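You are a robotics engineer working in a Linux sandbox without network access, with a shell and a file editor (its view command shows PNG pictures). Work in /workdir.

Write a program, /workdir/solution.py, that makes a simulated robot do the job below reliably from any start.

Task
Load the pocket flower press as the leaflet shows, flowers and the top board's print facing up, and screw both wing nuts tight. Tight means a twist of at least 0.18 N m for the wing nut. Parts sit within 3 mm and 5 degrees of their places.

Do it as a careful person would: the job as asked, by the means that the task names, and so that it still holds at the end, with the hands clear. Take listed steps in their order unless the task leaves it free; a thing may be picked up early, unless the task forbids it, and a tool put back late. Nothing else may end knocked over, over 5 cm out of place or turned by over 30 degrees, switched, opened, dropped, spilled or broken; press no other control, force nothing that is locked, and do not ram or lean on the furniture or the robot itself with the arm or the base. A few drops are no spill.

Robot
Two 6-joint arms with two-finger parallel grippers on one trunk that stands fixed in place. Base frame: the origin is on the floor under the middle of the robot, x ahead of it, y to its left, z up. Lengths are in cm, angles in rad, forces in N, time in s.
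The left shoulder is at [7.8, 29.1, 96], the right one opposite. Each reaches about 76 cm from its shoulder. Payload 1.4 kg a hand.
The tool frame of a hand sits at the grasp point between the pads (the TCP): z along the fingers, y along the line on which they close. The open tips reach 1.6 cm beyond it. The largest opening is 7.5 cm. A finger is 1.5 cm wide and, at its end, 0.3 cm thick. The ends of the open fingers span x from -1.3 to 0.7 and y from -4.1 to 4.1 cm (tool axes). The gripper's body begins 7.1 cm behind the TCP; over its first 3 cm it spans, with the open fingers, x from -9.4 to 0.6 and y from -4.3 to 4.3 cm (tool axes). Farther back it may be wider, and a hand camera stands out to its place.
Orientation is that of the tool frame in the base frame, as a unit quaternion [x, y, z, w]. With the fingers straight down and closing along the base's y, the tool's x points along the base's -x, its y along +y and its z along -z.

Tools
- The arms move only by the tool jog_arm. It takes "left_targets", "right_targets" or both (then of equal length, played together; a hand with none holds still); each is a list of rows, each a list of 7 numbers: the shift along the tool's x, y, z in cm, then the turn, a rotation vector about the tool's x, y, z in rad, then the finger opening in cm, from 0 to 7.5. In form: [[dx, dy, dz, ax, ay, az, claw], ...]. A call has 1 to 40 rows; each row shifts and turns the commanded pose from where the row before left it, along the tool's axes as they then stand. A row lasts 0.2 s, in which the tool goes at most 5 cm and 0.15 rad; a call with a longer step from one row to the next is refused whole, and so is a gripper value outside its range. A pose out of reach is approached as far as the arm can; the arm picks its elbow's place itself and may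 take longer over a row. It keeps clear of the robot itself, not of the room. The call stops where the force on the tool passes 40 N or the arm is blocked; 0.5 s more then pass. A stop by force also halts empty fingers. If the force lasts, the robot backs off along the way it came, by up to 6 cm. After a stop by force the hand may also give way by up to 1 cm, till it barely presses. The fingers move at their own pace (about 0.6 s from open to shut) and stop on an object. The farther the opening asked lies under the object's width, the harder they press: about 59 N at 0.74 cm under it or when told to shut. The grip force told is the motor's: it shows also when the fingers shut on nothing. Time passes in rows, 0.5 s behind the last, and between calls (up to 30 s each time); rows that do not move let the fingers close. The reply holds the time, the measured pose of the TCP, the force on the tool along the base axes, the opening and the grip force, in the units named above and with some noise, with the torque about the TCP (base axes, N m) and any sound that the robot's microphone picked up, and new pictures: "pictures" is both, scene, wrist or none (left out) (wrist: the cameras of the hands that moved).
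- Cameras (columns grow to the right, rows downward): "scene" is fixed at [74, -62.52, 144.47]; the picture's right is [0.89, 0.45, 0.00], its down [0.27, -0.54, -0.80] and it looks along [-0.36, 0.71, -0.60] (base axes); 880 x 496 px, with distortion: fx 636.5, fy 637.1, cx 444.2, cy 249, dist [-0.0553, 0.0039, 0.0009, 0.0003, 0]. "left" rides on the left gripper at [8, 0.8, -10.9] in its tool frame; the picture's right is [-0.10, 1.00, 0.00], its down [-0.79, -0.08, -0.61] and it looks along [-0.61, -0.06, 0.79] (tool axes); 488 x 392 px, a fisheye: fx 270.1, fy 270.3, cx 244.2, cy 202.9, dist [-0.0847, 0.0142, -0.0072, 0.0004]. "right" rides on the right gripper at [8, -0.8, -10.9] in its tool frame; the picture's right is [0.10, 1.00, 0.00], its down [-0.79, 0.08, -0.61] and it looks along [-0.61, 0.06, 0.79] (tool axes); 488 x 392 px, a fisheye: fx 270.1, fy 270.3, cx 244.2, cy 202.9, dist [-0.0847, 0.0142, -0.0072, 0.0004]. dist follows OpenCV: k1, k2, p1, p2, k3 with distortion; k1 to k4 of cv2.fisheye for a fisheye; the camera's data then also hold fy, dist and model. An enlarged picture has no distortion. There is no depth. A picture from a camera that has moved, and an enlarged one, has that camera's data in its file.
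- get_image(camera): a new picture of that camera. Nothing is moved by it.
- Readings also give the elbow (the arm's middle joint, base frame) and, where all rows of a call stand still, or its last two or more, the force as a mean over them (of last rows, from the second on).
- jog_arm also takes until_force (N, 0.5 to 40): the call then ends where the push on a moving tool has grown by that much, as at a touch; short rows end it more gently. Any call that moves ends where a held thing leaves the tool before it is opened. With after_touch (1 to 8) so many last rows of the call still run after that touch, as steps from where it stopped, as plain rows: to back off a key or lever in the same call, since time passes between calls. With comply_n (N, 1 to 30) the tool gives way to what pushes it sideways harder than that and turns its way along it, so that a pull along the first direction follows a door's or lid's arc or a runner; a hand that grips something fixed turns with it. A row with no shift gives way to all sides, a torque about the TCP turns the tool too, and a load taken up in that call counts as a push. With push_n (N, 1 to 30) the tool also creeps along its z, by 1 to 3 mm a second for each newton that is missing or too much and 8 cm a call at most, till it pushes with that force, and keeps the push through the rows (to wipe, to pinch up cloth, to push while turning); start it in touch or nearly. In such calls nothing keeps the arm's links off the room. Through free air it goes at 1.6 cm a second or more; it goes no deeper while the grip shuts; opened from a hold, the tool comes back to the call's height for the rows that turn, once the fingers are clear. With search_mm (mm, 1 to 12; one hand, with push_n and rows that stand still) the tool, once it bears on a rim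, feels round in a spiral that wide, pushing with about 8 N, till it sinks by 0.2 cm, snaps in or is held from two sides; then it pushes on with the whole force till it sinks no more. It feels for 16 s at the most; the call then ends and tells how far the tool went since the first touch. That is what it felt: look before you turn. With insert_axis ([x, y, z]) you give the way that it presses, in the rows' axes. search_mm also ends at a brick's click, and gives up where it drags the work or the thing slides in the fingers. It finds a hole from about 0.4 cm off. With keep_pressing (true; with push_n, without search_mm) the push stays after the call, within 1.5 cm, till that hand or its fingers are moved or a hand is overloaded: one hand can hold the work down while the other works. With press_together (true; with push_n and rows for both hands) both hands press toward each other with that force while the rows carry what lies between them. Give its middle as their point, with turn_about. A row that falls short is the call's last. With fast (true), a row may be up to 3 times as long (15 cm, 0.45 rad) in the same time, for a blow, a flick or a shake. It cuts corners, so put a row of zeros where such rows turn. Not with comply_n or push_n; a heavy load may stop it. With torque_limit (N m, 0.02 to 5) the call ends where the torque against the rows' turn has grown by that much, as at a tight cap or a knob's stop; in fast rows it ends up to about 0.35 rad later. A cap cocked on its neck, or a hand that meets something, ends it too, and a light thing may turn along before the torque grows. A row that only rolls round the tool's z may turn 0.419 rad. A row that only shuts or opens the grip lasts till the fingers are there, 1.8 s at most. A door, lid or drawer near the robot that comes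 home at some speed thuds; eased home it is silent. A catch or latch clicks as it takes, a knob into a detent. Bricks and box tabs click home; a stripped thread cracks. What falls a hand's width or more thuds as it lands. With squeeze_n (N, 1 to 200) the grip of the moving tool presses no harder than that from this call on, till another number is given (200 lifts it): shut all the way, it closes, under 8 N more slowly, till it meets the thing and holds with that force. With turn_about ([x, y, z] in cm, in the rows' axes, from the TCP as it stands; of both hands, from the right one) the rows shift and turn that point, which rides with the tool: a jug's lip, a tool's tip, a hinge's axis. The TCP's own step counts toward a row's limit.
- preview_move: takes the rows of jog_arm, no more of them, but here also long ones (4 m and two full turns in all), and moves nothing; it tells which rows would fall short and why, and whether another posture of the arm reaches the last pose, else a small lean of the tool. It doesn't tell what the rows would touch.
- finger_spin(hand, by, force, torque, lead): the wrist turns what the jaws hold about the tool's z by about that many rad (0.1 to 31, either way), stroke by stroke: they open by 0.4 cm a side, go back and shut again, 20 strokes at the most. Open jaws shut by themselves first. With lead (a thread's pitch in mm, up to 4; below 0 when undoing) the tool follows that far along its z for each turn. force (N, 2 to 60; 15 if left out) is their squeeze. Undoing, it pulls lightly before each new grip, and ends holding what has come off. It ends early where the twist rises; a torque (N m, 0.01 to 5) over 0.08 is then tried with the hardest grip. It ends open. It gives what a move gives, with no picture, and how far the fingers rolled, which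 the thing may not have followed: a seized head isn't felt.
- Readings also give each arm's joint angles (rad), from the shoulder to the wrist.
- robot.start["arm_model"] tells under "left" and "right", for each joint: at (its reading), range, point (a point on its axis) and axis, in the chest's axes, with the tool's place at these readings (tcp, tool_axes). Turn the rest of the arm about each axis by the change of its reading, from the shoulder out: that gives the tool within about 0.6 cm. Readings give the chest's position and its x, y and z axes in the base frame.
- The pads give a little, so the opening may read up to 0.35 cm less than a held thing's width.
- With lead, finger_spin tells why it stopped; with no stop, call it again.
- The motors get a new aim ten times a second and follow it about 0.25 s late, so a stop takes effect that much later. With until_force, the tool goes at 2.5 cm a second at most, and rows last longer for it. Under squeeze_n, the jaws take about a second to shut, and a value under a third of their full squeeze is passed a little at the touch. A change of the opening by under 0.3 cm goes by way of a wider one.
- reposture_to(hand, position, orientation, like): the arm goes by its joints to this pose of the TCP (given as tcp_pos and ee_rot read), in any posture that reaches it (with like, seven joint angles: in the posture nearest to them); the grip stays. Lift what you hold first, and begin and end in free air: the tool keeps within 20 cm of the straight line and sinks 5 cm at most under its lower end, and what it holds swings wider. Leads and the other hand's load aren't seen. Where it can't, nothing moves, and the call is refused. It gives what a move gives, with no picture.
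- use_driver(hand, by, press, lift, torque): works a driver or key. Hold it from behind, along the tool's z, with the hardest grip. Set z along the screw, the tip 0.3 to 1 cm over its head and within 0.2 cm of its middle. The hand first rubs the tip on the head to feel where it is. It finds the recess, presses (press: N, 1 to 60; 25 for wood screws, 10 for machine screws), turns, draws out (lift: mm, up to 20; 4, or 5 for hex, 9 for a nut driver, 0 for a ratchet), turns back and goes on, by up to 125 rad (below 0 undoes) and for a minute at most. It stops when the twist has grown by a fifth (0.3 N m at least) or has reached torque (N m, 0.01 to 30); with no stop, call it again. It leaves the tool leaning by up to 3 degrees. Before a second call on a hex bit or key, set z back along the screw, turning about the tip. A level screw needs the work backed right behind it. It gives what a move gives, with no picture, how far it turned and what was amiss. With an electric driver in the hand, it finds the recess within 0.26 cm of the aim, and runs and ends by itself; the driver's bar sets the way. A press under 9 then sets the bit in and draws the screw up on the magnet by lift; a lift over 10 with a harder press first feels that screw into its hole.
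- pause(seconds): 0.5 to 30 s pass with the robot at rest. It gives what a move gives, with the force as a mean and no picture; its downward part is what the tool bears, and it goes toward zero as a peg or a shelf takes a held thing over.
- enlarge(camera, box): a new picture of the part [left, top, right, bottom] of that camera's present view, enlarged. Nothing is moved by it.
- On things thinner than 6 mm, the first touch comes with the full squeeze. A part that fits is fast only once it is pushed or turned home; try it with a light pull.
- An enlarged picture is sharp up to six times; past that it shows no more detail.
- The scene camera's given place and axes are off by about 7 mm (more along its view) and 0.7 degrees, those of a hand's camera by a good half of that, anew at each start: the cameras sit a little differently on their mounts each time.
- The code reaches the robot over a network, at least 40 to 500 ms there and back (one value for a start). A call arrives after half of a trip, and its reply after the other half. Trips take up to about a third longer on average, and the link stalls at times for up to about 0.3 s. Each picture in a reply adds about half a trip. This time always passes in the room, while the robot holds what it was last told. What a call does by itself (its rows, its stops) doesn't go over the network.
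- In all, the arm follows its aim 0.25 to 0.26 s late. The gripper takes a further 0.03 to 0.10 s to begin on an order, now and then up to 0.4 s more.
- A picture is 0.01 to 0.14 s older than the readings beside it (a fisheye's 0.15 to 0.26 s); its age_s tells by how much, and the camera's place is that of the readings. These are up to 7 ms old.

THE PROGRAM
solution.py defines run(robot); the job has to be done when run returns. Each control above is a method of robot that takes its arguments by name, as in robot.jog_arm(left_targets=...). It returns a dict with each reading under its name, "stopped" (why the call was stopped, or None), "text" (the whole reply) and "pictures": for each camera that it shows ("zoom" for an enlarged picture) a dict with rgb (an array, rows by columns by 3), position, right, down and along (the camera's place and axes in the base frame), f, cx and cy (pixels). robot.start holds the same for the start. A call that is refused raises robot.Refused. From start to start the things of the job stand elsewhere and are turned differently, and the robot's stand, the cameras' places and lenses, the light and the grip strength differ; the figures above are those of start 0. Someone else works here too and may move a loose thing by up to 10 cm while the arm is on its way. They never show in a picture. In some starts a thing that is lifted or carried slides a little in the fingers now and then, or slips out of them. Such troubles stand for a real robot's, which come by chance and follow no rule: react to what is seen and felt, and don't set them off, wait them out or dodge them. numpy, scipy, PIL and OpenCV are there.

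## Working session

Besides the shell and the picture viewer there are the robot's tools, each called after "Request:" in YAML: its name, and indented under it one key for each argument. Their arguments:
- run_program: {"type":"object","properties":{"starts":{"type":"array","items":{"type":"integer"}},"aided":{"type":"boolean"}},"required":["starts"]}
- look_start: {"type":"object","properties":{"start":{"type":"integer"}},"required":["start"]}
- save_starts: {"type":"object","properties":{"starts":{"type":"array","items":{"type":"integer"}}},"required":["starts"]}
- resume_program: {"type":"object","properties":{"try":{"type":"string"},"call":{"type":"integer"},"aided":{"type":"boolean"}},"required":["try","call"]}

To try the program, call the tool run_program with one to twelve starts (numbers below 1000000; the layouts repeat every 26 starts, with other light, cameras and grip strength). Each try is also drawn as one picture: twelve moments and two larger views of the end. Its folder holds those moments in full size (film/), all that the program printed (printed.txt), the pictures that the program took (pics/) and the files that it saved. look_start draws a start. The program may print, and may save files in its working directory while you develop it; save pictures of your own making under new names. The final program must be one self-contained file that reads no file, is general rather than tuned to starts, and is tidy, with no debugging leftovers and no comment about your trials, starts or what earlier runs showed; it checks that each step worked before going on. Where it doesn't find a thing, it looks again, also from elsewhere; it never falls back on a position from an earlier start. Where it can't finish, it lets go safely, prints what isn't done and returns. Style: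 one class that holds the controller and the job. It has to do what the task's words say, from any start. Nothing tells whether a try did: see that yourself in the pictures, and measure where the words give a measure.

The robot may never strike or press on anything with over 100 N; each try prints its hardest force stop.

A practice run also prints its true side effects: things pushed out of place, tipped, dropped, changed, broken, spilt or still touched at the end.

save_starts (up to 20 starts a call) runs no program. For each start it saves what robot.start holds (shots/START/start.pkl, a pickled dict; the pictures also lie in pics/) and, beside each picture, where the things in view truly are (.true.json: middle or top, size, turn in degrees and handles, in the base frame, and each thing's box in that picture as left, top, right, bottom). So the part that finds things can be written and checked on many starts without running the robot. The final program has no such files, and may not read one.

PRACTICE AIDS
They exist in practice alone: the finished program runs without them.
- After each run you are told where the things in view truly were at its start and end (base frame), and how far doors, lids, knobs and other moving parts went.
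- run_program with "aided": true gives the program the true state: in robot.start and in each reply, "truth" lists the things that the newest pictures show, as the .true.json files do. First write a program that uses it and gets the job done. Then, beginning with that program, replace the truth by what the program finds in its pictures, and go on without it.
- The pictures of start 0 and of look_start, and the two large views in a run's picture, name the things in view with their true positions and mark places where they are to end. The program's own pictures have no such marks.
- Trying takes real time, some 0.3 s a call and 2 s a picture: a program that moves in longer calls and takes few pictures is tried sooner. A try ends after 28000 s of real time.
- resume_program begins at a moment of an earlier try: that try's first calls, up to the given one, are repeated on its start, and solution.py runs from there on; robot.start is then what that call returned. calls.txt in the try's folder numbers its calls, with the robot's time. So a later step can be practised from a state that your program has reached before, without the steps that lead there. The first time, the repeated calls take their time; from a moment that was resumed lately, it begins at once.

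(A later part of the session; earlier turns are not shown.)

```bash
cd /workdir; cat src/i_parts.py; cat dev/lib3.py; cat dev/harness.py; cat dev/e11.py; cat dev/build.sh
```

```text
    # ---- washers and nuts ------------------------------------------------------------------------------------

    @staticmethod
    def pinching(spot, heading, pitch):
        """The tool pose that has a spot between the ends of the pads."""
        pose = hand_pose((0, 0, 0), heading, pitch)
        return shifted(pose, spot - apply(pose, PINCH))

    def heading(self, arm):
        return yaw_of(self.tool(arm) @ frame(rotation=turn(UP * np.pi / 2))) - np.pi / 2

    def bolt_tip(self, end):
        return apply(self.press, (end * HOLE_X, 0, BOLT_HEIGHT))

    def sight_part(self, arm, kind, guess, doubt):
        """The pose of a standing washer or nut that is within about `doubt` of a guess, or None."""
        view = self.look(arm, apply(guess, drum(1.8 + 3 * doubt, -1.0, 1.2)))
        fit = self.fit(view, PARTS[kind].shape, guess, [doubt] * 3 + [0.015, 0.015, 0.5 * doubt], (50, 12, 4))
        return fit.pose if fit.quality > 0.55 else None

    def plan_pinch(self, arm, kind, pose, tip):
        """The heading and pitch with which to take a part so that it can also be set on its bolt, or None."""
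        spot, best = apply(pose, (0, 0, PARTS[kind].spot)), None
        bearing = self.bearing(arm, spot)[0]
        headings = yaw_of(pose) + np.arange(4) * np.pi / 2 if kind == "nut" else [bearing]
        for (quarter, heading), pitch in itertools.product(enumerate(headings), np.radians(range(12, 50, 3))):
            pick = self.pinching(spot, heading, pitch)
            at_pick = min(self.margin(arm, pick), self.margin(arm, shifted(pick, UP * 4)))
            at_bolt = self.margin(arm, self.pinching(tip + UP, self.bearing(arm, tip)[0], pitch))
            cost = np.degrees(pitch) + 60 * max(0.0, 0.5 - at_pick) + 60 * max(0.0, 0.8 - at_bolt) + 20 * (quarter % 2 == 0)
            if min(at_pick, at_bolt) > 0.05 and (best is None or cost < best.cost):
                best = Record(cost=cost, pose=pick, pitch=pitch, width=3.4 if quarter % 2 else PARTS[kind].width)
        return best

    def take_part(self, arm, kind, pose, tip):
        """Pinch a washer or nut and lift it. Returns whether it is in the fingers."""
        for height, doubt in ((4.0, 0.5), (0.0, 0.2), (0.0, 0.15), (0.0, 0.15)):
            grip = self.plan_pinch(arm, kind, pose, tip)
            if grip is None:
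                return False
            if height:
                self.travel(arm, shifted(grip.pose, UP * height), grip.width + 1.9)
            else:
                if self.tool(arm)[2, 3] > grip.pose[2, 3] + 1:
                    self.move(arm, shifted(grip.pose, UP * 2), shifted(grip.pose, UP * 0.2), pace=0.6)
                self.settle(arm, grip.pose, PINCH, (0.12, 0.1, 0.015, 0.03), 5)
            pose = self.sight_part(arm, kind, pose, doubt)
            if pose is None:
                self.let_go(arm, arm.opening)
                return False
            if np.abs(apply(inverse(self.tool(arm)) @ pose, (0, 0, PARTS[kind].spot)) - PINCH).max() < 0.2:
                break
        self.grip(arm, 0.0, PART_SQUEEZE)
        here = self.tool(arm)
        arm.held = Record(kind=kind, pose=inverse(here) @ pose, origin=here, bodies=PARTS[kind].bodies, width=grip.width)
        if self.still_holds(arm):
            self.move(arm, shifted(here, UP * 1.2), shifted(here, UP * 4), pace=0.6)
        if not self.still_holds(arm):
            self.let_go(arm, grip.width + 1.9)
        return arm.held is not None

    @staticmethod
    def still_holds(arm):
        return arm.opening == 0 and arm.held.width - 0.35 < arm.width < arm.held.width + 0.15

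    def see_part_at_bolt(self, arm, end, tip):
        """Measure the held part and the bolt's tip in one picture. Returns the tip, or None if it isn't there."""
        held = arm.held
        guess = self.tool(arm) @ held.pose
        view = self.look(arm, np.vstack([apply(guess, drum(2.0, -1.0, 1.2)), tip + drum(1.8 if end in self.washers else 3.0, -1.2, 0)]), mask_load=False)
        for spread, reaches in (([0.15] * 3 + [0.04] * 3, (16, 6, 4)), ([0.4] * 3 + [0.2] * 3, (50, 16, 4))):
            fit = self.fit(view, PARTS[held.kind].shape, guess, spread, reaches)
            if fit.quality > 0.6:
                held.pose = inverse(view.tool) @ fit.pose
                break
        self.mask_load(arm, view)
        if end in self.washers:
            proud = BOLT_HEIGHT - self.stack - WASHER
            fit = self.fit(view, lambda eye: washer_shape(eye, True), frame(tip - UP * proud), [0.4] * 3 + [0.01] * 3, (50, 12, 4))
            return apply(fit.pose, UP * proud) if fit.quality > 0.55 else None
        guess = shifted(self.press, tip - self.bolt_tip(end))
        fit = self.fit(view, self.press_outline, guess, [0.3, 0.3, 0.2, 0.01, 0.01, 0.01], (30, 10, 4))
        return apply(fit.pose, (end * HOLE_X, 0, BOLT_HEIGHT)) if fit.quality > 0.5 else None

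    def thread_part(self, arm, end):
        """Set the held part on a bolt. Returns whether a washer is well over it, or a nut has taken the thread."""
        held, tip = arm.held, self.bolt_tip(end)
        mouth = (0, 0, -PARTS[held.kind].height)
        heading = self.bearing(arm, tip)[0]

        def tool_for(height):
            yaw = heading + yaw_of(self.tool(arm) @ held.pose) - self.heading(arm)
            return level(tip + UP * (height - mouth[2]), yaw) @ inverse(held.pose)

        def gap():
            return apply(self.tool(arm) @ held.pose, mouth) - tip

        self.travel(arm, tool_for(1.4))
        for _ in range(8):
            seen = self.see_part_at_bolt(arm, end, tip) if self.still_holds(arm) else None
            if not self.still_holds(arm):
                return False
            if seen is None:
                self.move(arm, shifted(self.tool(arm), UP * 3))
                self.locate_press(arm)
                tip = self.bolt_tip(end)
                heading = self.bearing(arm, tip)[0]
                self.travel(arm, tool_for(1.4))
                continue
            tip = seen
            if held.kind == "nut" and gap()[2] < 0 and np.linalg.norm(gap()) < 0.3:
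                self.move(arm, shifted(self.tool(arm), UP * (self.bolt_tip(end) - tip)[2]), pace=0.5)
                return True
            point = apply(held.pose, mouth)
            self.move(arm, tool_for(0.45), pace=0.5)
            self.settle(arm, tool_for(0.3), point, (0.05, 0.12, 0.02, 0.03), 7)
            self.feel_down(arm, point, gap()[2] + 0.6, 0.1, rows=20)
            self.down_gap = gap()
            if held.kind == "washer":
                seen = self.see_part_at_bolt(arm, end, tip)
                tip = tip if seen is None else seen
                self.down_gap = gap()
                if gap()[2] < -0.25 and np.linalg.norm(gap()[:2]) < 0.3:
                    return self.still_holds(arm)
            self.move(arm, shifted(self.tool(arm), UP * 1.0), pace=0.5)
        return False

    # ---- screwing --------------------------------------------------------------------------------------------

    def arc_path(self, arm, start, axis, angle, sink=0.0, step=0.12):
        """Joint aims that turn a tool pose about the upright through a point."""
        shares = np.linspace(0, 1, int(abs(angle) / step) + 3)[1:]
        return [joints_for(arm, level(axis - UP * sink * share, angle * share) @ frame(-axis) @ start)[0] - arm.offsets for share in shares]

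    @staticmethod
    def bearing_down(arm, joints, push):
        """How far the command must lead the joints for the fingertips to press down with this force."""
        pose, jacobian = forward(arm, joints + arm.offsets, True)
        return -push * (jacobian[2] + np.cross(jacobian[3:].T, pose[:3, :3] @ PINCH)[:, 2]) / STIFFNESS

    def plan_strokes(self, arm, spot):
        """The pitch for turning a nut, and how far the hand's heading may then swing to either side."""
        bearing, best = self.bearing(arm, spot)[0], None
        for pitch in np.radians(range(12, 43, 3)):
            swings = [swing for swing in np.radians(range(40, 61, 5))
                      if min(self.margin(arm, self.pinching(spot, bearing + side * swing, pitch)) for side in (1, 0, -1)) > 0.4]
            if swings and (best is None or swings[-1] > best[1]):
                best = pitch, swings[-1]
        return best

    def stroke(self, arm, axis, angle, limit, step=0.12):
        """Turn the gripped nut while bearing down on it, which keeps the loose press from turning along.

        Returns whether the whole angle was turned, and the twist at its end.
        """
        rest = arm.read
        path = self.arc_path(arm, self.tool(arm), axis, angle, step=step)
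        path = [joints + rest - self.linked(arm) for joints in path]
        self.jog(arm, [rest + self.bearing_down(arm, rest, PUSH * share) for share in (0.5, 1, 1)])
        aims = [aim + self.bearing_down(arm, joints, PUSH) for aim, joints in zip(self.led(rest, path), path)]
        whole = self.jog(arm, aims + aims[-1:], torque_limit=limit)
        twist = arm.twist
        self.jog(arm, [arm.read + self.bearing_down(arm, arm.read, PUSH * share * whole) for share in (0.5, 0.1, 0.1)])
        return whole, twist
def tru(s,name,near): return min(s.true(name) or [dict(centre=[0,0,0],yaw=0,tilt=0,foot_top_z=[0,0])],key=lambda t:np.linalg.norm(np.array(t['centre'])-near))
def base(s): b=tru(s,'pocket press base',np.zeros(3)); return '%s %d'%(b['centre'][:2],b['yaw'])
_sp=FlowerPress.see_part_at_bolt
def sp(s,arm,end,tip):
    r=_sp(s,arm,end,tip); m=apply(s.tool(arm)@arm.held.pose,(0,0,-PARTS[arm.held.kind].height)); h=turn(UP*s.heading(arm))
    s.say('  see',r is not None and ('dtip',F((r-tip)@h,range(3)),'gap',F((m-r)@h,range(3))),'q',*['%.2f'%f.fit.quality for f in s.dev.fits[-2:]],'last',F(getattr(s,'down_gap',np.zeros(3))@h,range(3))); return r
Dev.see_part_at_bolt=sp
def quiet_cp(s,name): s.dev.points[name]=(s.robot.n,copy.deepcopy({k: v for k, v in vars(s).items() if k not in ('robot', 'dev')}))
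def screw(s,arm,nut,tag,n=30):
    for k in range(n):
        pitch,sw=s.plan_strokes(arm,nut[:3,3]); b=s.bearing(arm,nut[:3,3])[0]
        if k:
            h=b+sw+wrap(yaw_of(nut)-b-sw+np.pi/4-.15,np.pi/2)-np.pi/4+.15; h0=s.heading(arm); h0=b+wrap(h0-b)
            s.follow(arm,s.arc_path(arm,s.pinching(nut[:3,3]+UP*.1,h0,pitch),nut[:3,3],h-h0)); s.trim(arm)
            g=nut; nut=s.sight_part(arm,'nut',nut,.25)
            t=tru(s,'wing nut',g[:3,3]); s.say(info,nut is not None and F(difference(nut,g),[0,1,2,5]),'|',t['foot_top_z'][0],int(t['yaw']),base(s))
            if nut is None or not ok: return
            h=h+wrap(yaw_of(nut)-h,np.pi/2); s.settle(arm,s.pinching(nut[:3,3],h,pitch),PINCH,(.2,.2,.025,.06),3)
            s.grip(arm,0,200)
            if arm.width<1: return
        rel=inverse(s.tool(arm))@nut; a=max(wrap(b-sw-s.heading(arm)),-np.pi/2)
        ok,tw=s.stroke(arm,nut[:3,3],a,.2); nut=s.tool(arm)@rel; info='%s %.0f T%.2f w%.1f'%(ok,np.degrees(a),tw,arm.width)
        s.grip(arm,5.5); arm.held=None; s.nut=nut; quiet_cp(s,tag+str(k))


# ================= development harness =================
import pickle, copy, traceback, os
np.set_printoptions(precision=2, suppress=True, linewidth=220)
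D = np.radians
class Rec:
    def __init__(s, robot): s.r = robot; s.start = robot.start; s.Refused = robot.Refused; s.log = []; s.n = 0; s.truth = robot.start.get('truth'); s.last = robot.start
    def __getattr__(s, name):
        def f(**k):
            r = getattr(s.r, name)(**k); s.n += 1
            s.log.append(dict({a: b for a, b in r.items() if a != 'pictures'}, call=(name, k), n=s.n))
            if 'clock' in r: s.last = r
            if r.get('truth'): s.truth = r['truth']
            ex = [l for l in r['text'].split('\n') if l and not l.startswith(('left', 'right_', 'right j', 'chest', 'clock', 'truth')) and 'times; it has' not in l and l != 'taken']
            if ex: print('   >>', s.n, name, ex)
            return r
        return f
def P(T): return '(%.2f %.2f %.2f | %.1f %.1f %.1f)' % (*T[:3, 3], *np.degrees([np.arcsin(T[2, 1]), -np.arcsin(T[2, 0]), yaw_of(T)]))
def F(d, k=range(6)): return '[' + ' '.join('%.1f' % (d[i] * (10 if i < 3 else 57.3)) for i in k) + ']'
class Dev(FlowerPress):
    def __init__(s, robot, *saved):
        s.robot = Rec(robot)
        s.restore(*saved) if saved else FlowerPress.__init__(s, s.robot)
        s.dev = Record(fits=[], points={}, settles=[], t0=time.process_time())
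    def say(s, *a): print(s.robot.n, *a, flush=True)
    def fit(s, view, shape, guess, spread, reaches):
        f = FlowerPress.fit(s, view, shape, guess, spread, reaches)
        s.dev.fits.append(Record(n=s.robot.n, who=traceback.extract_stack(limit=3)[0].name+'/'+traceback.extract_stack(limit=3)[1].name, view=Record(**{**vars(view), 'image': None, 'hidden': None if view.hidden is None else view.hidden.astype(np.uint8)}), guess=guess, spread=spread, reaches=reaches, fit=f))
        return f
    def settle(s, arm, goal, point=(0, 0, 0), *a, **k):
        n = s.robot.n; e0 = difference(goal @ frame(point), s.tool(arm) @ frame(point))
        r = FlowerPress.settle(s, arm, goal, point, *a, **k); e = difference(goal @ frame(point), s.tool(arm) @ frame(point))
        s.dev.settles.append((n, s.robot.n - n, r, e0, e)); return r
    def checkpoint(s, name):
        s.dev.points[name] = (s.robot.n, copy.deepcopy({k: v for k, v in vars(s).items() if k not in ('robot', 'dev')})); print('CP', name, s.robot.n, end=' ')
    def restore(s, run, name):
        n, state = pickle.load(open(f'/workdir/runs/{run}/log.pkl', 'rb'))['points'][name]; vars(s).update(state); s.robot.n = n
    def true(s, name): return [t for t in s.robot.truth or [] if t['name'] == name]
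    def save(s):
        print('cpu %.0f calls %d clock %.0f' % (time.process_time() - s.dev.t0, s.robot.n, s.robot.last['clock']))
        pickle.dump(dict(log=s.robot.log, fits=s.dev.fits, points=s.dev.points, settles=s.dev.settles), open('log.pkl', 'wb'))
    def take_card(s, arm, kind):
        r = FlowerPress.take_card(s, arm, kind); g = getattr(s, 'grip_used', None)
        s.say('take', kind, r, g and 'p%.0f r%.0f s%.0f b%.1f' % (*np.degrees([g.pitch, g.roll, g.slant]), g.back), 'w', arm.width, arm.held and step_between(inverse(g.last) @ g.card, arm.held.pose)[:3]); return r
    def see_card(s, arm, *a):
        b = arm.held.pose; r = FlowerPress.see_card(s, arm, *a); d = step_between(b, arm.held.pose) * [1, 1, 1, 57, 57, 57]
        if r is None or np.abs(d / [.2, .2, .2, 2, 1.5, 1]).max() > 1: s.say('  see_card', r is not None, d, arm.width)
        return r
    def lower_card(s, arm, *a):
        r = FlowerPress.lower_card(s, arm, *a); nf = s.near_fit; _, n, _, _, e = s.dev.settles[-1]
        s.say('  lower', r, F(step_between(nf[0], nf[1].pose)), 'q%.2f' % nf[1].quality, 'settle', n, F(e, [0, 1]), 'holes', *[F(h, [0, 1, 2]) for h in getattr(s, 'holes', [])]); return r
    def locate_press(s, arm):
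        b = s.press; r = FlowerPress.locate_press(s, arm); s.say('  locate', P(b), P(s.press)); return r
    def layer_is_on(s, arm, kind):
        b = s.press; r = FlowerPress.layer_is_on(s, arm, kind); t, f, face = s.top_fit
        s.say('  on', r, face, 'q%.2f' % f.quality, F(step_between(t, f.pose)), 'top', F(step_between(np.eye(4), s.top), [0, 1, 5]), 'moved', F(step_between(b, s.press), [0, 1, 5])); return r
def tru(s,name,near): return min(s.true(name) or [dict(centre=[0,0,0],yaw=0,tilt=0,foot_top_z=[0,0])],key=lambda t:np.linalg.norm(np.array(t['centre'])-near))
def base(s): b=tru(s,'pocket press base',np.zeros(3)); return '%s %d'%(b['centre'][:2],b['yaw'])
_sp=FlowerPress.see_part_at_bolt
def sp(s,arm,end,tip):
    r=_sp(s,arm,end,tip); m=apply(s.tool(arm)@arm.held.pose,(0,0,-PARTS[arm.held.kind].height)); h=turn(UP*s.heading(arm))
    s.say('  see',r is not None and ('dtip',F((r-tip)@h,range(3)),'gap',F((m-r)@h,range(3))),'q',*['%.2f'%f.fit.quality for f in s.dev.fits[-2:]],'last',F(getattr(s,'down_gap',np.zeros(3))@h,range(3))); return r
Dev.see_part_at_bolt=sp
def quiet_cp(s,name): s.dev.points[name]=(s.robot.n,copy.deepcopy({k: v for k, v in vars(s).items() if k not in ('robot', 'dev')}))
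def screw(s,arm,nut,tag,n=30):
    for k in range(n):
        pitch,sw=s.plan_strokes(arm,nut[:3,3]); b=s.bearing(arm,nut[:3,3])[0]
        if k:
            h=b+sw+wrap(yaw_of(nut)-b-sw+np.pi/4-.15,np.pi/2)-np.pi/4+.15; h0=s.heading(arm); h0=b+wrap(h0-b)
            s.follow(arm,s.arc_path(arm,s.pinching(nut[:3,3]+UP*.1,h0,pitch),nut[:3,3],h-h0)); s.trim(arm)
            g=nut; nut=s.sight_part(arm,'nut',nut,.25)
            t=tru(s,'wing nut',g[:3,3]); s.say(info,nut is not None and F(difference(nut,g),[0,1,2,5]),'|',t['foot_top_z'][0],int(t['yaw']),base(s))
            if nut is None or not ok: return
            h=h+wrap(yaw_of(nut)-h,np.pi/2); s.settle(arm,s.pinching(nut[:3,3],h,pitch),PINCH,(.2,.2,.025,.06),3)
            s.grip(arm,0,200)
            if arm.width<1: return
        rel=inverse(s.tool(arm))@nut; a=max(wrap(b-sw-s.heading(arm)),-np.pi/2)
        ok,tw=s.stroke(arm,nut[:3,3],a,.2); nut=s.tool(arm)@rel; info='%s %.0f T%.2f w%.1f'%(ok,np.degrees(a),tw,arm.width)
        s.grip(arm,5.5); arm.held=None; s.nut=nut; quiet_cp(s,tag+str(k))
def run(robot):
    s=Dev(robot,'016_start2','w1'); s.washers={1:0}
    try:
        arm=s.right
        s.say('take',s.take_part(arm,'washer',level((54.3,-17.3,78.0),0),s.bolt_tip(-1)),arm.width)
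        s.say('thread',s.thread_part(arm,-1)); s.let_go(arm,4.0); s.washers[-1]=0; s.checkpoint('w2')
        s.say('take',s.take_part(arm,'nut',level((55.1,-10.2,77.4),D(-58)),s.bolt_tip(1)),arm.width)
        r=s.thread_part(arm,1); s.say('thread',r); s.checkpoint('on')
        if r: print(np.degrees(s.plan_strokes(arm,s.bolt_tip(1)))); screw(s,arm,s.tool(arm)@arm.held.pose,'a')
    except Unfinished as e: s.say('UNFINISHED',e)
    finally: s.save()
#!/bin/sh
cd /workdir; cat src/[a-y]_*.py dev/harness.py dev/$1.py > solution.py; python -m py_compile solution.py
```

```bash
cd /workdir; cat src/a_geom.py src/b_cam.py src/c_fit.py
```

```text
import itertools
import time
from types import SimpleNamespace as Record

import cv2
import numpy as np
from scipy import ndimage
from scipy.optimize import least_squares
from scipy.spatial.transform import Rotation

UP = np.array([0.0, 0.0, 1.0])
JOINTS = [0, 1, 3, 4, 5, 6]


def unit(v):
    return v / np.maximum(np.linalg.norm(v, axis=-1, keepdims=True), 1e-12)


def wrap(angle, period=2 * np.pi):
    return (angle + period / 2) % period - period / 2


def turn(vector):
    """Rotation matrix of a rotation vector."""
    return cv2.Rodrigues(np.asarray(vector, float))[0]


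def turn_vector(matrix):
    return Rotation.from_matrix(matrix).as_rotvec()


def frame(position=(0, 0, 0), rotation=None):
    pose = np.eye(4)
    pose[:3, 3] = position
    if rotation is not None:
        pose[:3, :3] = rotation
    return pose


def inverse(pose):
    return frame(-pose[:3, :3].T @ pose[:3, 3], pose[:3, :3].T)


def apply(pose, points):
    return np.asarray(points, float) @ pose[:3, :3].T + pose[:3, 3]


def level(position, yaw):
    return frame(position, turn(UP * yaw))


def yaw_of(pose):
    return np.arctan2(pose[1, 0], pose[0, 0])


def shifted(pose, offset):
    return frame(pose[:3, 3] + offset, pose[:3, :3])


def nudged(pose, step):
    return pose @ frame(step[:3], turn(step[3:]))


def step_between(pose, other):
    """The shift and turn, in the first pose's own axes, that lead to the other."""
    step = inverse(pose) @ other
    return np.r_[step[:3, 3], turn_vector(step[:3, :3])]


def difference(goal, pose):
    """The shift and turn, in base axes, that lead from a pose to its goal."""
    return np.r_[goal[:3, 3] - pose[:3, 3], turn_vector(goal[:3, :3] @ pose[:3, :3].T)]


def hand_pose(position, heading=0.0, pitch=0.0, roll=0.0):
    """Tool pose with the fingers down, leaning by `pitch` toward `heading`, the camera behind them."""
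    rotation = turn(UP * heading) @ turn([roll, 0, 0]) @ turn([0, -pitch, 0])
    return frame(position, rotation @ np.diag([-1.0, 1.0, -1.0]))


def angle_about(axis, a, b):
    return np.arctan2(axis @ np.cross(a, b), a @ b - (a @ axis) * (b @ axis))


def arm_geometry(model, chest):
    arm = Record(at=np.array(model["at"])[JOINTS], limits=np.array(model["range"])[JOINTS],
                 points=np.array(model["point"])[JOINTS] + chest, axes=unit(np.array(model["axis"])[JOINTS]),
                 tool=frame(np.array(model["tcp"]) + chest,
                            Rotation.from_matrix(np.array(model["tool_axes"]).T).as_matrix()))
    arm.wrist = arm.points[5] + arm.axes[5] * ((arm.points[4] - arm.points[5]) @ arm.axes[5])
    return arm


def forward(arm, joints, with_jacobian=False):
    pose, points, axes = np.eye(4), [], []
    for point, axis, angle in zip(arm.points, arm.axes, joints - arm.at):
        points.append(apply(pose, point))
        axes.append(pose[:3, :3] @ axis)
        rotation = turn(axis * angle)
        pose = pose @ frame(point - rotation @ point, rotation)
    pose = pose @ arm.tool
    if with_jacobian:
        return pose, np.vstack([np.cross(axes, pose[:3, 3] - np.array(points)).T, np.array(axes).T])
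    return pose


def joints_for(arm, pose):
    """Closed-form joint angles for a tool pose, and how far (rad) they stay from limits and full stretch."""
    (foot, shoulder, elbow, hinge), (swivel, pitch, _, _, tilt, roll) = arm.points[:4], arm.axes
    move = pose @ inverse(arm.tool)
    wrist = apply(move, arm.wrist)
    q1 = angle_about(swivel, arm.wrist - foot, wrist - foot)
    back = turn(-swivel * q1)
    wrist, rotation = foot + back @ (wrist - foot), back @ move[:3, :3]
    tilt_now = unit(np.cross(pitch, rotation @ roll)) * np.sign(tilt @ np.cross(pitch, roll))
    total = angle_about(pitch, tilt, tilt_now)
    lean = turn(pitch * total)
    q5 = angle_about(tilt_now, lean @ roll, rotation @ roll)
    q6 = angle_about(roll, tilt, turn(-tilt * q5) @ lean.T @ rotation @ tilt)
    span = wrist - lean @ (arm.wrist - hinge) - shoulder
    upper, lower = elbow - shoulder, hinge - elbow
    a, b = np.linalg.norm(upper), np.linalg.norm(lower)
    cosine = (span @ span - a * a - b * b) / (2 * a * b)
    bend = np.arccos(np.clip(cosine, -1, 1))
    q3 = bend - angle_about(pitch, upper, lower)
    q2 = angle_about(pitch, upper + turn(pitch * q3) @ lower, span)
    joints = arm.at + [q1, q2, q3, wrap(total - q2 - q3), q5, q6]
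    joints[5] = wrap(joints[5])
    stretch = (0.985 - cosine) * 2
    return joints, min(stretch, np.min(joints - arm.limits[:, 0]), np.min(arm.limits[:, 1] - joints))


def lens(view, x, y):
    """Distorted image-plane coordinates of the ideal ones."""
    r2 = x * x + y * y
    if view.model == "fisheye":
        radius = np.sqrt(r2) + 1e-12
        angle = np.arctan(radius)
        scale = angle * np.polyval([*view.dist[3::-1], 1.0], angle ** 2) / radius
        return x * scale, y * scale
    if view.model == "radial":
        k1, k2, p1, p2, k3 = view.dist
        r2 = np.minimum(r2, 1.5)
        scale = 1 + r2 * (k1 + r2 * (k2 + r2 * k3))
        return (x * scale + 2 * p1 * x * y + p2 * (r2 + 2 * x * x),
                y * scale + 2 * p2 * x * y + p1 * (r2 + 2 * y * y))
    return x, y


def make_view(picture):
    axes = np.column_stack([picture["right"], picture["down"], picture["along"]])
    return Record(pose=frame(picture["position"], Rotation.from_matrix(axes).as_matrix()),
                  focal=np.array([picture["f"], picture.get("fy", picture["f"])]),
                  centre=np.array([picture["cx"], picture["cy"]]), model=picture.get("model"),
                  dist=picture.get("dist"), size=np.array(picture["rgb"].shape[1::-1]),
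                  image=picture["rgb"].astype(np.float32) + 12, hidden=None, rgb=picture["rgb"])


def tones(logarithms):
    """Brightness, redness and yellowness from the logarithms of red, green and blue."""
    return logarithms @ np.float32([[0.25, 1.8, 0.0], [0.5, -1.8, 1.5], [0.25, 0.0, -1.5]])


def project(view, points):
    local = (np.asarray(points, float) - view.pose[:3, 3]) @ view.pose[:3, :3]
    depth = np.maximum(local[..., 2], 1e-3)
    return np.stack(lens(view, local[..., 0] / depth, local[..., 1] / depth), -1) * view.focal + view.centre


def ray(view, pixels):
    wanted = (np.asarray(pixels, float) - view.centre) / view.focal
    ideal = wanted.copy()
    for _ in range(40 if view.model else 0):
        ideal += wanted - np.stack(lens(view, ideal[..., 0], ideal[..., 1]), -1)
    return unit(np.concatenate([ideal, np.ones_like(ideal[..., :1])], -1)) @ view.pose[:3, :3].T


def on_plane(view, pixels, height):
    direction = ray(view, pixels)
    return view.pose[:3, 3] + direction * (height - view.pose[2, 3]) / direction[..., 2:]


def cover(view, corners):
    """Mark the pixels behind a convex body as hidden."""
    corners = np.asarray(corners, float)
    shares = np.linspace(0, 1, 6)[:, None, None, None]
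    points = (shares * corners[:, None] + (1 - shares) * corners[None]).reshape(-1, 3)
    points = points[(points - view.pose[:3, 3]) @ view.pose[:3, 2] > 1]
    if view.hidden is None:
        view.hidden = np.zeros(view.image.shape[:2], np.float32)
    if len(points):
        cv2.fillConvexPoly(view.hidden, cv2.convexHull(np.clip(project(view, points), -8000, 8000).astype(np.int32)), 1.0)


def box(xs, ys, zs):
    return np.array([(x, y, z) for x in xs for y in ys for z in zs], float)


# An outline is an array of rows: point (3), tangent (3), outward direction (3), plain band behind it (cm), weight.
def line(start, end, outward, band=0.0, weight=1.0, spacing=0.25):
    start, end = np.asarray(start, float), np.asarray(end, float)
    count = max(2, int(np.linalg.norm(end - start) / spacing))
    points = start + np.outer((np.arange(count) + 0.5) / count, end - start)
    return np.hstack([points, np.tile([*unit(end - start), *outward, band, weight], (count, 1))])


def arc(centre, radius, count, band=0.0, weight=1.0, sense=1, facing=None, limit=0.15):
    """A level circle, or the part of it that faces one way; sense -1 makes it the rim of a hole."""
    angles = (np.arange(count) + 0.5) * 2 * np.pi / count
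    radial = np.column_stack([np.cos(angles), np.sin(angles), np.zeros(count)])
    rows = np.hstack([centre + radius * radial, np.cross(UP, radial), sense * radial, np.tile([band, weight], (count, 1))])
    return rows if facing is None else rows[radial[:, :2] @ unit(facing[:2]) > limit]


def cylinder_sides(eye, foot, radius, height, weight=1.0, spacing=0.2):
    side = unit(np.cross(UP, eye - foot))
    return np.vstack([line(foot + s * side * radius, foot + s * side * radius + UP * height, s * side, 0, weight, spacing)
                      for s in (1, -1)])


def slab(eye, length, width, thickness, bevel, band=0.3, spacing=0.25):
    """Edges of a bevelled plate whose top face is centred on the origin."""
    edges = []
    for outward, half, along in (((1, 0, 0), length / 2, width), ((-1, 0, 0), length / 2, width),
                                 ((0, 1, 0), width / 2, length), ((0, -1, 0), width / 2, length)):
        outward = np.array(outward, float)
        reach, slant = np.cross(UP, outward) * (along / 2 - 0.2), (eye @ outward - half) / max(eye[2], 1.0)
        crest, shoulder = outward * (half - bevel), outward * half - UP * bevel
        foot = crest - UP * thickness if slant > 1 else outward * half - UP * (thickness - bevel)
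        if slant * thickness > 0.1:
            parts = [(foot, 0.0, 0.7), (crest, band, 0.5)]
        else:
            parts = [(foot if slant > 0 else shoulder if slant > -1 else crest, band, 1.0)]
        edges += [line(at - reach, at + reach, outward, plain, weight, spacing * (1.0 if along < 8 else 1.5)) for at, plain, weight in parts]
    return np.vstack(edges)


def prism(corners, low, high, axes=(0, 1, 2)):
    """Planes (outward normal, offset) of a convex anticlockwise polygon drawn out along the third of `axes`."""
    corners = np.asarray(corners, float)
    normals = unit(np.roll(corners, -1, 0) - corners)[:, ::-1] * [1, -1]
    planes = np.vstack([np.column_stack([normals, np.zeros(len(corners)), np.sum(normals * corners, 1)]),
                        (0, 0, 1, high), (0, 0, -1, -low)])
    return planes[:, [*np.argsort(axes), 3]]


def unhidden(outline, eye, *bodies):
    """The outline without the points that convex bodies hide."""
    for planes in bodies:
        rate = (eye - outline[:, :3]) @ planes[:, :3].T
        crossings = (planes[:, 3] - outline[:, :3] @ planes[:, :3].T) / np.where(np.abs(rate) < 1e-9, 1e-9, rate)
        enters, leaves = np.where(rate < -1e-9, crossings, 0.0).max(1), np.where(rate < -1e-9, 1.0, crossings).min(1)
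        outline = outline[np.maximum(enters, 0.0) >= leaves]
    return outline


def moved(outline, pose):
    rotation = pose[:3, :3].T
    return np.hstack([apply(pose, outline[:, :3]), outline[:, 3:6] @ rotation, outline[:, 6:9] @ rotation, outline[:, 9:]])


def sample(image, pixels):
    pixels = np.asarray(pixels, np.float32)
    flat = pixels.reshape(-1, pixels.shape[-2], 2)
    values = cv2.remap(image, flat[..., 0], flat[..., 1], cv2.INTER_LINEAR, borderMode=cv2.BORDER_REPLICATE)
    return values.reshape(pixels.shape[:-1] + image.shape[2:])


def edge_profiles(view, outline, pose, reach):
    """Edge strength across each outline point, and how the point moves across its edge with pose and focal length."""
    def pixels(points, at=pose):
        return project(view, apply(at, points))

    points = outline[:, :3]
    here = pixels(points)
    tangent = unit(pixels(points + 0.01 * outline[:, 3:6]) - here)
    normal = tangent[:, ::-1] * [1, -1]
    scale = np.sum((pixels(points + 0.01 * outline[:, 6:9]) - here) * normal, 1) / 0.01
    normal *= np.where(scale < 0, -1, 1)[:, None]
    seen = np.all((here > 3) & (here < view.size - 4), 1)
    if view.hidden is not None:
        seen &= sample(view.hidden, here[None])[0] < 0.05
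    if seen.sum() < 4:
        return None
    slopes = np.column_stack([np.sum((pixels(points, nudged(pose, step)) - here) * normal, 1) / 1e-3
                              for step in np.eye(6) * 1e-3] + [np.sum((here - view.centre) * normal, 1)])
    here, tangent, normal, scale, slopes, outline = (a[seen] for a in (here, tangent, normal, scale, slopes, outline))
    margin = 16
    offsets = np.arange(-reach - margin, reach + margin + 1)
    grid = here[:, None] + normal[:, None] * offsets[None, :, None]
    profile = np.mean([sample(view.image, grid + tangent[:, None] * k) for k in (-2, -1, 0, 1, 2)], 0)
    change = ndimage.gaussian_filter1d(profile, 1.0, axis=1, order=1)
    surround = ndimage.gaussian_filter1d(profile, 4.0, axis=1)
    contrast = np.linalg.norm(tones(change / surround), axis=2)
    steepness = contrast * surround.mean(2)
    strength = contrast ** 2 / (contrast ** 2 + 0.03 ** 2)
    if view.hidden is not None:
        strength *= sample(view.hidden, grid) < 0.05
    total = np.cumsum(strength, 1)
    band = np.clip(outline[:, 9] * np.abs(scale), 2, margin - 5).astype(int)[:, None]
    index = np.arange(margin, margin + 2 * reach + 1)[None].repeat(len(here), 0)
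    behind = (np.take_along_axis(total, index - 4, 1) - np.take_along_axis(total, index - 4 - band, 1)) / band
    merit = strength[:, margin:-margin] * (1 - np.minimum(1.5 * behind, 0.9) * (outline[:, 9:10] > 0))
    left, middle, right = (steepness[:, margin + k:steepness.shape[1] - margin + k] for k in (-1, 0, 1))
    merit = np.where((middle >= left) & (middle > right), merit, 0.0)
    exact = offsets[margin:-margin] + 0.5 * (right - left) / np.maximum(2 * middle - left - right, 1e-9)
    best = np.argsort(-merit, 1)[:, :5]
    return slopes, np.take_along_axis(exact, best, 1), np.take_along_axis(merit, best, 1), outline


def solve_edges(slopes, offsets, merit, weight, information, pull, draws):
    """The pose step that puts most outline points on edges: random small sets, then reweighted least squares."""
    count = len(slopes)

    def support(steps, width):
        miss = offsets[None] - (steps @ slopes.T)[:, :, None]
        near = merit[None] * np.exp(-0.5 * (miss / width) ** 2)
        pick = near.argmax(2)
        return near.max(2), offsets[np.arange(count)[None], pick]

    def score(steps, width):
        return support(steps, width)[0] @ weight - 0.5 * np.einsum("ki,ij,kj->k", steps - pull, information, steps - pull)

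    def refined(steps):
        for width in (2.5, 2.0, 1.5, 1.2, 1.0, 0.8, 0.8):
            near, target = support(steps, width)
            weighted = (near * weight)[:, :, None] * slopes[None]
            normal = weighted.transpose(0, 2, 1) @ slopes + information
            steps = np.linalg.solve(normal, (np.einsum("kni,kn->ki", weighted, target) + information @ pull)[..., None])[..., 0]
        best = np.argmax(score(steps, 1.0))
        near, target = support(steps[best:best + 1], 1.2)
        return steps[best], near[0], target[0] - slopes @ steps[best], normal[best]

    def drawn(size, chance, step, held):
        """The best steps that meet `size` random edges each, otherwise held near `step`."""
        rows, columns = np.divmod(random.choice(chance.size, (draws, size), p=chance.ravel() / chance.sum()), merit.shape[1])
        a = slopes[rows]
        right = np.einsum("kni,kn->ki", a, offsets[rows, columns]) + information @ pull + held @ step
        steps = np.linalg.solve(a.transpose(0, 2, 1) @ a + information + held, right[..., None])[..., 0]
        return np.vstack([step, steps[np.argsort(-score(steps, 2.0))[:20]]])

    if not draws:
        return refined(np.zeros((1, 6)))
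    random = np.random.default_rng(0)
    leverage = np.einsum("ni,ij,nj->n", slopes, np.linalg.inv(slopes.T @ slopes + information), slopes)
    chance = merit ** 3 * leverage[:, None] + 1e-12
    step, near, miss, normal = refined(drawn(7, chance, np.zeros(6), np.zeros((6, 6))))
    for size, hold in ((2, 0.01), (4, 0.002)):
        unmet = np.abs(offsets - (slopes @ step)[:, None]) > 2
        step, near, miss, normal = refined(drawn(size, chance * (0.1 + unmet), step, hold * normal))
    return step, near, miss, normal


def fit_shape(views, shape, guess, spread, reaches=(24, 8, 4)):
    """Fit a shape's outline to pictures. `spread` holds the guess's doubt along and about the shape's own axes.

    Returns the pose, the share of the outline that lies on edges, the remaining doubt and the matched edges.
    """
    information, pose = np.diag(1 / np.square(spread)), guess
    for reach in reaches:
        outlines = [shape(apply(inverse(pose), view.pose[:3, 3])) for view in views]
        parts = [part for part in (edge_profiles(*pair, pose, reach) for pair in zip(views, outlines)) if part]
        if not parts:
            return Record(pose=guess, quality=0.0, shown=0.0, doubt=np.array(spread, float))
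        slopes, offsets, merit, outline = (np.concatenate(a) for a in zip(*parts))
        pull, weight = step_between(pose, guess), outline[:, 10]
        step, near, miss, normal = solve_edges(slopes[:, :6], offsets, merit, weight, information, pull, 700 if reach > 5 else 0)
        pose = nudged(pose, step)
    return Record(pose=pose, quality=near @ weight / weight.sum(), shown=len(outline) / sum(map(len, outlines)),
                  doubt=np.sqrt(np.diag(np.linalg.inv(normal))), outline=outline, near=near, miss=miss, slopes=slopes)
```

```bash
cd /workdir; cat src/d_shapes.py src/e_find.py
```

```text
# The kit's measures in cm. Each shape's origin is the middle of its top face, x along its length.
TABLE = 76.0
LENGTH, WIDTH = 16.0, 5.2
HOLE_X, HOLE_RADIUS = 6.6, 0.385
BASE_TOP, BASE_PLATE, BOLT_HEIGHT, BOLT_RADIUS = 2.2, 1.4, 3.6, 0.3
REST_HEIGHT = 1.6
THICKNESS = {"fern": 0.4, "vent": 0.4, "daisy": 0.4, "board": 1.0}
FACES = {"fern": "fern", "vent": "plain", "daisy": "daisy", "board": "board"}
LAYERS = ["fern", "vent", "daisy", "vent", "board"]
WOOD_BEVEL, CARD_BEVEL = 0.1, 0.02
WASHER, WASHER_RADIUS = 0.4, 1.1
HUB, HUB_RADIUS, WING_HALF = 0.8, 0.68, 0.14
WING = np.array([(0.62, -0.65), (1.1, -0.37), (1.69, 0.31), (1.63, 0.9), (1.4, 1.07), (1.08, 1.02), (0.88, 0.9), (0.55, 0.0)])
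LEAF_SPOTS, BARE_SPOTS = [(1.6, 0.75), (2.95, 0.9), (3.9, 0.0)], [(0.0, 0.9), (0.5, 1.3), (4.3, 1.3), (4.9, 0.8)]


def bolt_shape(eye, x, bare_from=0.0, weight=2.0):
    foot = np.array([x, 0.0, bare_from])
    tip = np.array([x, 0.0, BOLT_HEIGHT])
    away = tip - eye
    steep = abs(away[2]) > np.hypot(*away[:2])
    edges = [arc(tip - UP * 0.1, BOLT_RADIUS, 20, 0, weight, facing=away) if steep
             else arc(tip, BOLT_RADIUS - 0.1, 16, 0, weight, facing=away, limit=0.4)]
    if np.hypot(*away[:2]) > 0.12 * abs(away[2]) and bare_from < BOLT_HEIGHT - 0.3:
        edges.append(cylinder_sides(eye, foot, BOLT_RADIUS, BOLT_HEIGHT - 0.1 - bare_from, weight / 2))
    return np.vstack(edges)


def press_shape(eye, top=np.eye(4), lid=True, washers=()):
    """The base with its feet and bolts, a stack on it whose top face lies at `top`, and washers at these ends."""
    stack = top[2, 3]
    plate = slab(eye - UP * stack, LENGTH, WIDTH, BASE_PLATE + stack, WOOD_BEVEL if stack < 0.1 or stack > 2 else CARD_BEVEL)
    upper = plate[:, 2] > -0.15
    feet = np.vstack([moved(slab(eye - foot, 2.2, 7.2, BASE_TOP - BASE_PLATE, WOOD_BEVEL, 0.2), frame(foot))
                      for foot in (np.array([x, 0.0, -BASE_PLATE]) for x in (-HOLE_X, HOLE_X))])
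    body = prism([(-8.15, -2.75), (8.15, -2.75), (8.15, 2.75), (-8.15, 2.75)], -BASE_PLATE - 0.1, stack)
    edges = [moved(plate[upper & lid], top), moved(plate[~upper], frame(UP * stack)), unhidden(feet, eye, body) * np.r_[np.ones(10), 0.7]]
    for end in (-1, 1):
        seat = np.array([end * HOLE_X, 0, stack + WASHER])
        edges.append(arc(seat, WASHER_RADIUS, 30, 0, 1.5, facing=eye - seat, limit=-0.3) if end in washers
                     else bolt_shape(eye, end * HOLE_X, stack))
    return np.vstack(edges)


def card_shape(eye, thickness=0.4, holes=(-HOLE_X, HOLE_X)):
    rims = [arc(np.array([x, 0.0, 0.0]), HOLE_RADIUS, 20, 0, 1.5, sense=-1) for x in holes]
    return np.vstack([slab(eye, LENGTH, WIDTH, thickness, WOOD_BEVEL if thickness > 0.5 else CARD_BEVEL), *rims])


def drum(radius, low, high, count=12):
    return np.vstack([arc(UP * height, radius, count)[:, :3] for height in (low, high)])


def drum_edges(eye, radius, height):
    return np.vstack([arc(np.zeros(3), radius, 48, 0, 0.8), arc(-UP * height, radius, 48, 0, 0.5, facing=eye, limit=0.3),
                      cylinder_sides(eye, -UP * height, radius, height, 0.7, 0.12)])


def washer_shape(eye, threaded=False):
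    edges = drum_edges(eye, WASHER_RADIUS, WASHER)
    if threaded:
        return unhidden(edges, eye, prism(drum(BOLT_RADIUS + 0.05, 0, 0)[:12, :2], 0, 0.65))
    return np.vstack([edges, arc(np.zeros(3), 0.35, 16, 0, 1.5, sense=-1)])


def nut_shape(eye):
    """A wing nut; its origin is the middle of the hub's top, its x along the wings."""
    edges = [drum_edges(eye, HUB_RADIUS, HUB), arc(np.zeros(3), 0.33, 16, 0, 1.5, sense=-1)]
    bodies = [prism(drum(HUB_RADIUS - 0.02, 0, 0)[:12, :2], 0.02 - HUB, -0.02)]
    near = np.copysign(WING_HALF, eye[1])
    for corners in (WING, WING[::-1] * [-1, 1]):
        planes = prism(corners, -WING_HALF, WING_HALF, (0, 2, 1))
        bodies.append(planes - [0, 0, 0, 0.02])
        for a, b, plane in zip(corners, np.roll(corners, -1, 0), planes):
            lit = plane[:3] @ eye > plane[3]
            edges += [line((a[0], y, a[1]), (b[0], y, b[1]), plane[:3], 0, weight, 0.11)
                      for y, weight in ([(near, 0.5), (-near, 1.0)] if lit else [(near, 1.0)])]
    return unhidden(np.vstack(edges), eye, *bodies)


def finger_shape(opening):
    """The fingers' outline in the tool frame, as the hand's camera sees it."""
    edges = []
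    for side in (1, -1):
        def at(x, out, z):
            return x, side * (opening / 2 + out), z
        edges += [line(at(0.7, 0.215, 0.8), at(0.7, 0.5, -0.8), (0, side, 0), 0.0, 1, 0.11),
                  line(at(0.7, 0.69, -1.6), at(0.7, 2.02, -4.8), (0, side, 0), 0.3, 1, 0.19),
                  line(at(-1.346, 0, 0.8), at(-3.689, 0, -2.8), (0, -side, 0), 0.0, 1, 0.15),
                  line(at(0.7, -0.05, 1.17), at(0.7, 0.2, 1.17), (0, 0, 1), 0.0, 1, 0.049)]
    return np.vstack(edges)


def hand_bodies(opening, margin):
    """Convex bodies in the tool frame that enclose the fingers and the gripper's front."""
    bodies = [box((-9.4, 0.7), (-6.3, 6.3), (-6.3 + margin, -11.0))]
    for side in (1, -1):
        inner = opening / 2 - margin
        rings = [box((-back - margin, 0.7 + margin), (side * inner, side * (opening / 2 + out + margin)), (z,))
                 for back, out, z in ((0.7, 0.3, 1.5 + margin), (2.8, 0.6, -1.3), (6.0, 2.3, -5.2), (7.0, 2.3, -7.0))]
        bodies += [np.vstack(pair) for pair in zip(rings, rings[1:])]
    return bodies


# A small part's outline, its origin's height over its underside, the height at which it is pinched, and its bulk.
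PARTS = {"washer": Record(shape=washer_shape, height=WASHER, spot=-WASHER / 2, width=2 * WASHER_RADIUS, bodies=[drum(1.2, -0.45, 0.05)]),
         "nut": Record(shape=nut_shape, height=HUB, spot=0.0, width=2 * HUB_RADIUS, bodies=[drum(0.76, -0.85, 0.05)] + [
             np.array([(side * x * 1.04, y, z) for x, z in WING for y in (-0.22, 0.22)]) for side in (1, -1)])}


def top_down(view, pose, xs, ys):
    """The picture as it falls on the xy plane of `pose` (rows along y), and where it is valid."""
    points = apply(pose, np.dstack([*np.meshgrid(xs, ys), np.zeros((len(ys), len(xs)))]))
    pixels = project(view, points)
    valid = np.all((pixels > 1) & (pixels < view.size - 2), -1) & ((points - view.pose[:3, 3]) @ view.pose[:3, 2] > 1)
    if view.hidden is not None:
        valid &= sample(view.hidden, pixels) < 0.05
    return tones(np.log(sample(view.image, pixels))), valid


def find_plates(view, middle, radius, length, width, grain=0.2, slack=0.2, count=10):
    """Level poses of plain-bordered rectangles round `middle`, best first, each with its score."""
    axis = np.arange(-radius, radius + grain / 2, grain)
    image, valid = top_down(view, frame(middle), axis, axis)
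    valid = cv2.erode(valid.astype(np.float32), np.ones((5, 5)))
    image = cv2.GaussianBlur(image, (0, 0), 0.7)
    gy, gx = np.gradient(image, axis=(0, 1))
    xx, xy, yy = ((a * b).sum(2) for a, b in ((gx, gx), (gx, gy), (gy, gy)))
    usual = cv2.GaussianBlur(np.sqrt(xx + yy) * valid, (0, 0), 4 / grain) / (cv2.GaussianBlur(valid, (0, 0), 4 / grain) + 1e-6)
    floor = (0.5 * usual) ** 2 + 1e-5
    layers = np.dstack([xx, xy, yy, floor])
    size, cells = len(axis), lambda cm: max(1, int(round(cm / grain)))
    best, best_yaw = np.zeros((size, size), np.float32), np.zeros((size, size), np.float32)

    def pair(edge, busy, span, gap):
        """Scores of two parallel edges that run along the rows, `gap` apart, with plain bands inside them."""
        edge, calm = (cv2.blur(a, (cells(span) | 1, 1)) for a in (edge, 1 - busy))
        calm = cv2.blur(calm, (1, cells(0.4) | 1))
        sides = [cv2.dilate(edge * np.roll(calm, s * cells(0.7), 0), np.ones((2 * cells(slack + 0.01 * gap) + 1, 1))) for s in (1, -1)]
        return np.roll(sides[0], -cells(gap / 2), 0), np.roll(sides[1], cells(gap / 2), 0)

    for yaw in np.radians(np.arange(-90, 90, 3)):
        spin = cv2.getRotationMatrix2D(((size - 1) / 2, (size - 1) / 2), np.degrees(yaw), 1.0)
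        xx, xy, yy, floor = cv2.split(cv2.warpAffine(layers, spin, (size, size)))
        shown = cv2.warpAffine(valid, spin, (size, size))
        c, s = np.float32(np.cos(yaw)), np.float32(np.sin(yaw))
        along = c * c * xx + 2 * c * s * xy + s * s * yy
        across, floor = xx + yy - along, floor + 1e-9
        busy = (xx + yy) / (xx + yy + floor) * shown + 0.4 * (1 - shown)
        blind = 0.3 * (1 - shown)
        sides = pair(across / (across + 3 * along + floor) * shown + blind, busy, length - 1.5, width)
        ends = pair((along / (along + 3 * across + floor) * shown + blind).T.copy(), busy.T.copy(), width - 1.2, length)
        score = np.maximum(sides[0] * sides[1], 0) ** 0.3 * np.maximum(ends[0] * ends[1], 0).T ** 0.2
        score = cv2.warpAffine(score, spin, (size, size), flags=cv2.WARP_INVERSE_MAP | cv2.INTER_LINEAR)
        score = cv2.blur(score, (2 * cells(slack) + 1,) * 2)
        best_yaw[score > best] = yaw
        best = np.maximum(best, score)
    x, y = np.meshgrid(axis, axis)
    best[np.hypot(x, y) > radius - length / 2] = 0
    found = []
    while len(found) < count and best.max() > 0:
        at = np.unravel_index(best.argmax(), best.shape)
        yaw = best_yaw[at]
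        found.append(Record(pose=level(middle + np.array([x[at], y[at], 0]), yaw), score=float(best[at])))
        dx, dy = x - x[at], y - y[at]
        best[(np.abs(dx * np.cos(yaw) + dy * np.sin(yaw)) < length / 2) & (np.abs(dy * np.cos(yaw) - dx * np.sin(yaw)) < width * 0.75)] = 0
    return found


def print_shares(view, pose):
    """How much of a plate's face is greener or yellower than its own border, and how dark the board's leaves show."""
    xs, ys = np.arange(-5.4, 5.5, 0.1), np.arange(-2.3, 2.31, 0.1)
    patch, valid = top_down(view, pose, xs, ys)
    rim = np.abs(ys) > 2.05
    valid = valid[~rim] & valid[rim].all(0)
    if valid.mean() < 0.3:
        return None
    border = ndimage.median_filter(np.median(patch[rim], 0), (11, 1), mode="nearest")
    light, red, yellow = (patch[~rim] - border)[valid].T
    x, y = (np.abs(a[valid]) for a in np.meshgrid(xs, ys[~rim]))
    leaf, bare = (np.any([np.hypot(x - a, y - b) < 0.25 for a, b in spots], 0) for spots in (LEAF_SPOTS, BARE_SPOTS))
    leaves = np.percentile(light[bare], 40) - np.percentile(light[leaf], 60) if leaf.any() and bare.any() else 0.0
    return Record(green=np.mean((red < -0.3) & (light < -0.15)), yellow=np.mean((yellow > 0.7) & (red > 0)), leaves=leaves,
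                  plain=np.mean((np.abs(red) < 0.15) & (np.abs(yellow) < 0.2)), border=np.median(border, 0))


def plate_shape(kind):
    return press_shape if kind == "press" else (lambda eye: card_shape(eye, THICKNESS[kind]))


def face_kind(view, pose):
    """Which print a plate's face bears; "plain" for bare wood or card."""
    face = print_shares(view, pose)
    if face is None:
        return None
    if face.green > 0.22:
        return "fern"
    if face.yellow > 0.05 and face.border[2] < 0.25:
        return "daisy"
    if face.border[2] > 0.12:
        return "board" if face.leaves > 0.2 else "plain" if face.plain > 0.88 else None
    return None


def marks_seen(fit):
    """The share of a fit's holes or bolts that lies on edges."""
    marks = fit.outline[:, 10] > 1 if fit.quality else np.zeros(0, bool)
    return fit.near[marks].mean() if marks.any() else 0.0


def identify(view, guess, spread):
    """Name and place the plate that lies about at `guess`, or return None."""
    fits = {kind: fit_shape([view], plate_shape(kind), guess, spread, (10, 4, 3)) for kind in ("press", "vent", "board")}
    best = max(fits, key=lambda kind: fits[kind].quality + 0.3 * marks_seen(fits[kind]))
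    face = face_kind(view, fits[best].pose)
    kind = ("press" if best == "press" else "vent") if face == "plain" else face
    fit = fits.get(kind, fits["vent"])
    if kind is None or marks_seen(fit) < 0.6 or fit.quality < (0.55 if kind == "vent" else 0.42):
        return None
    return Record(kind=kind, pose=fit.pose, merit=(fit.quality + marks_seen(fit)) * min(1.0, 0.5 + fit.shown))
```

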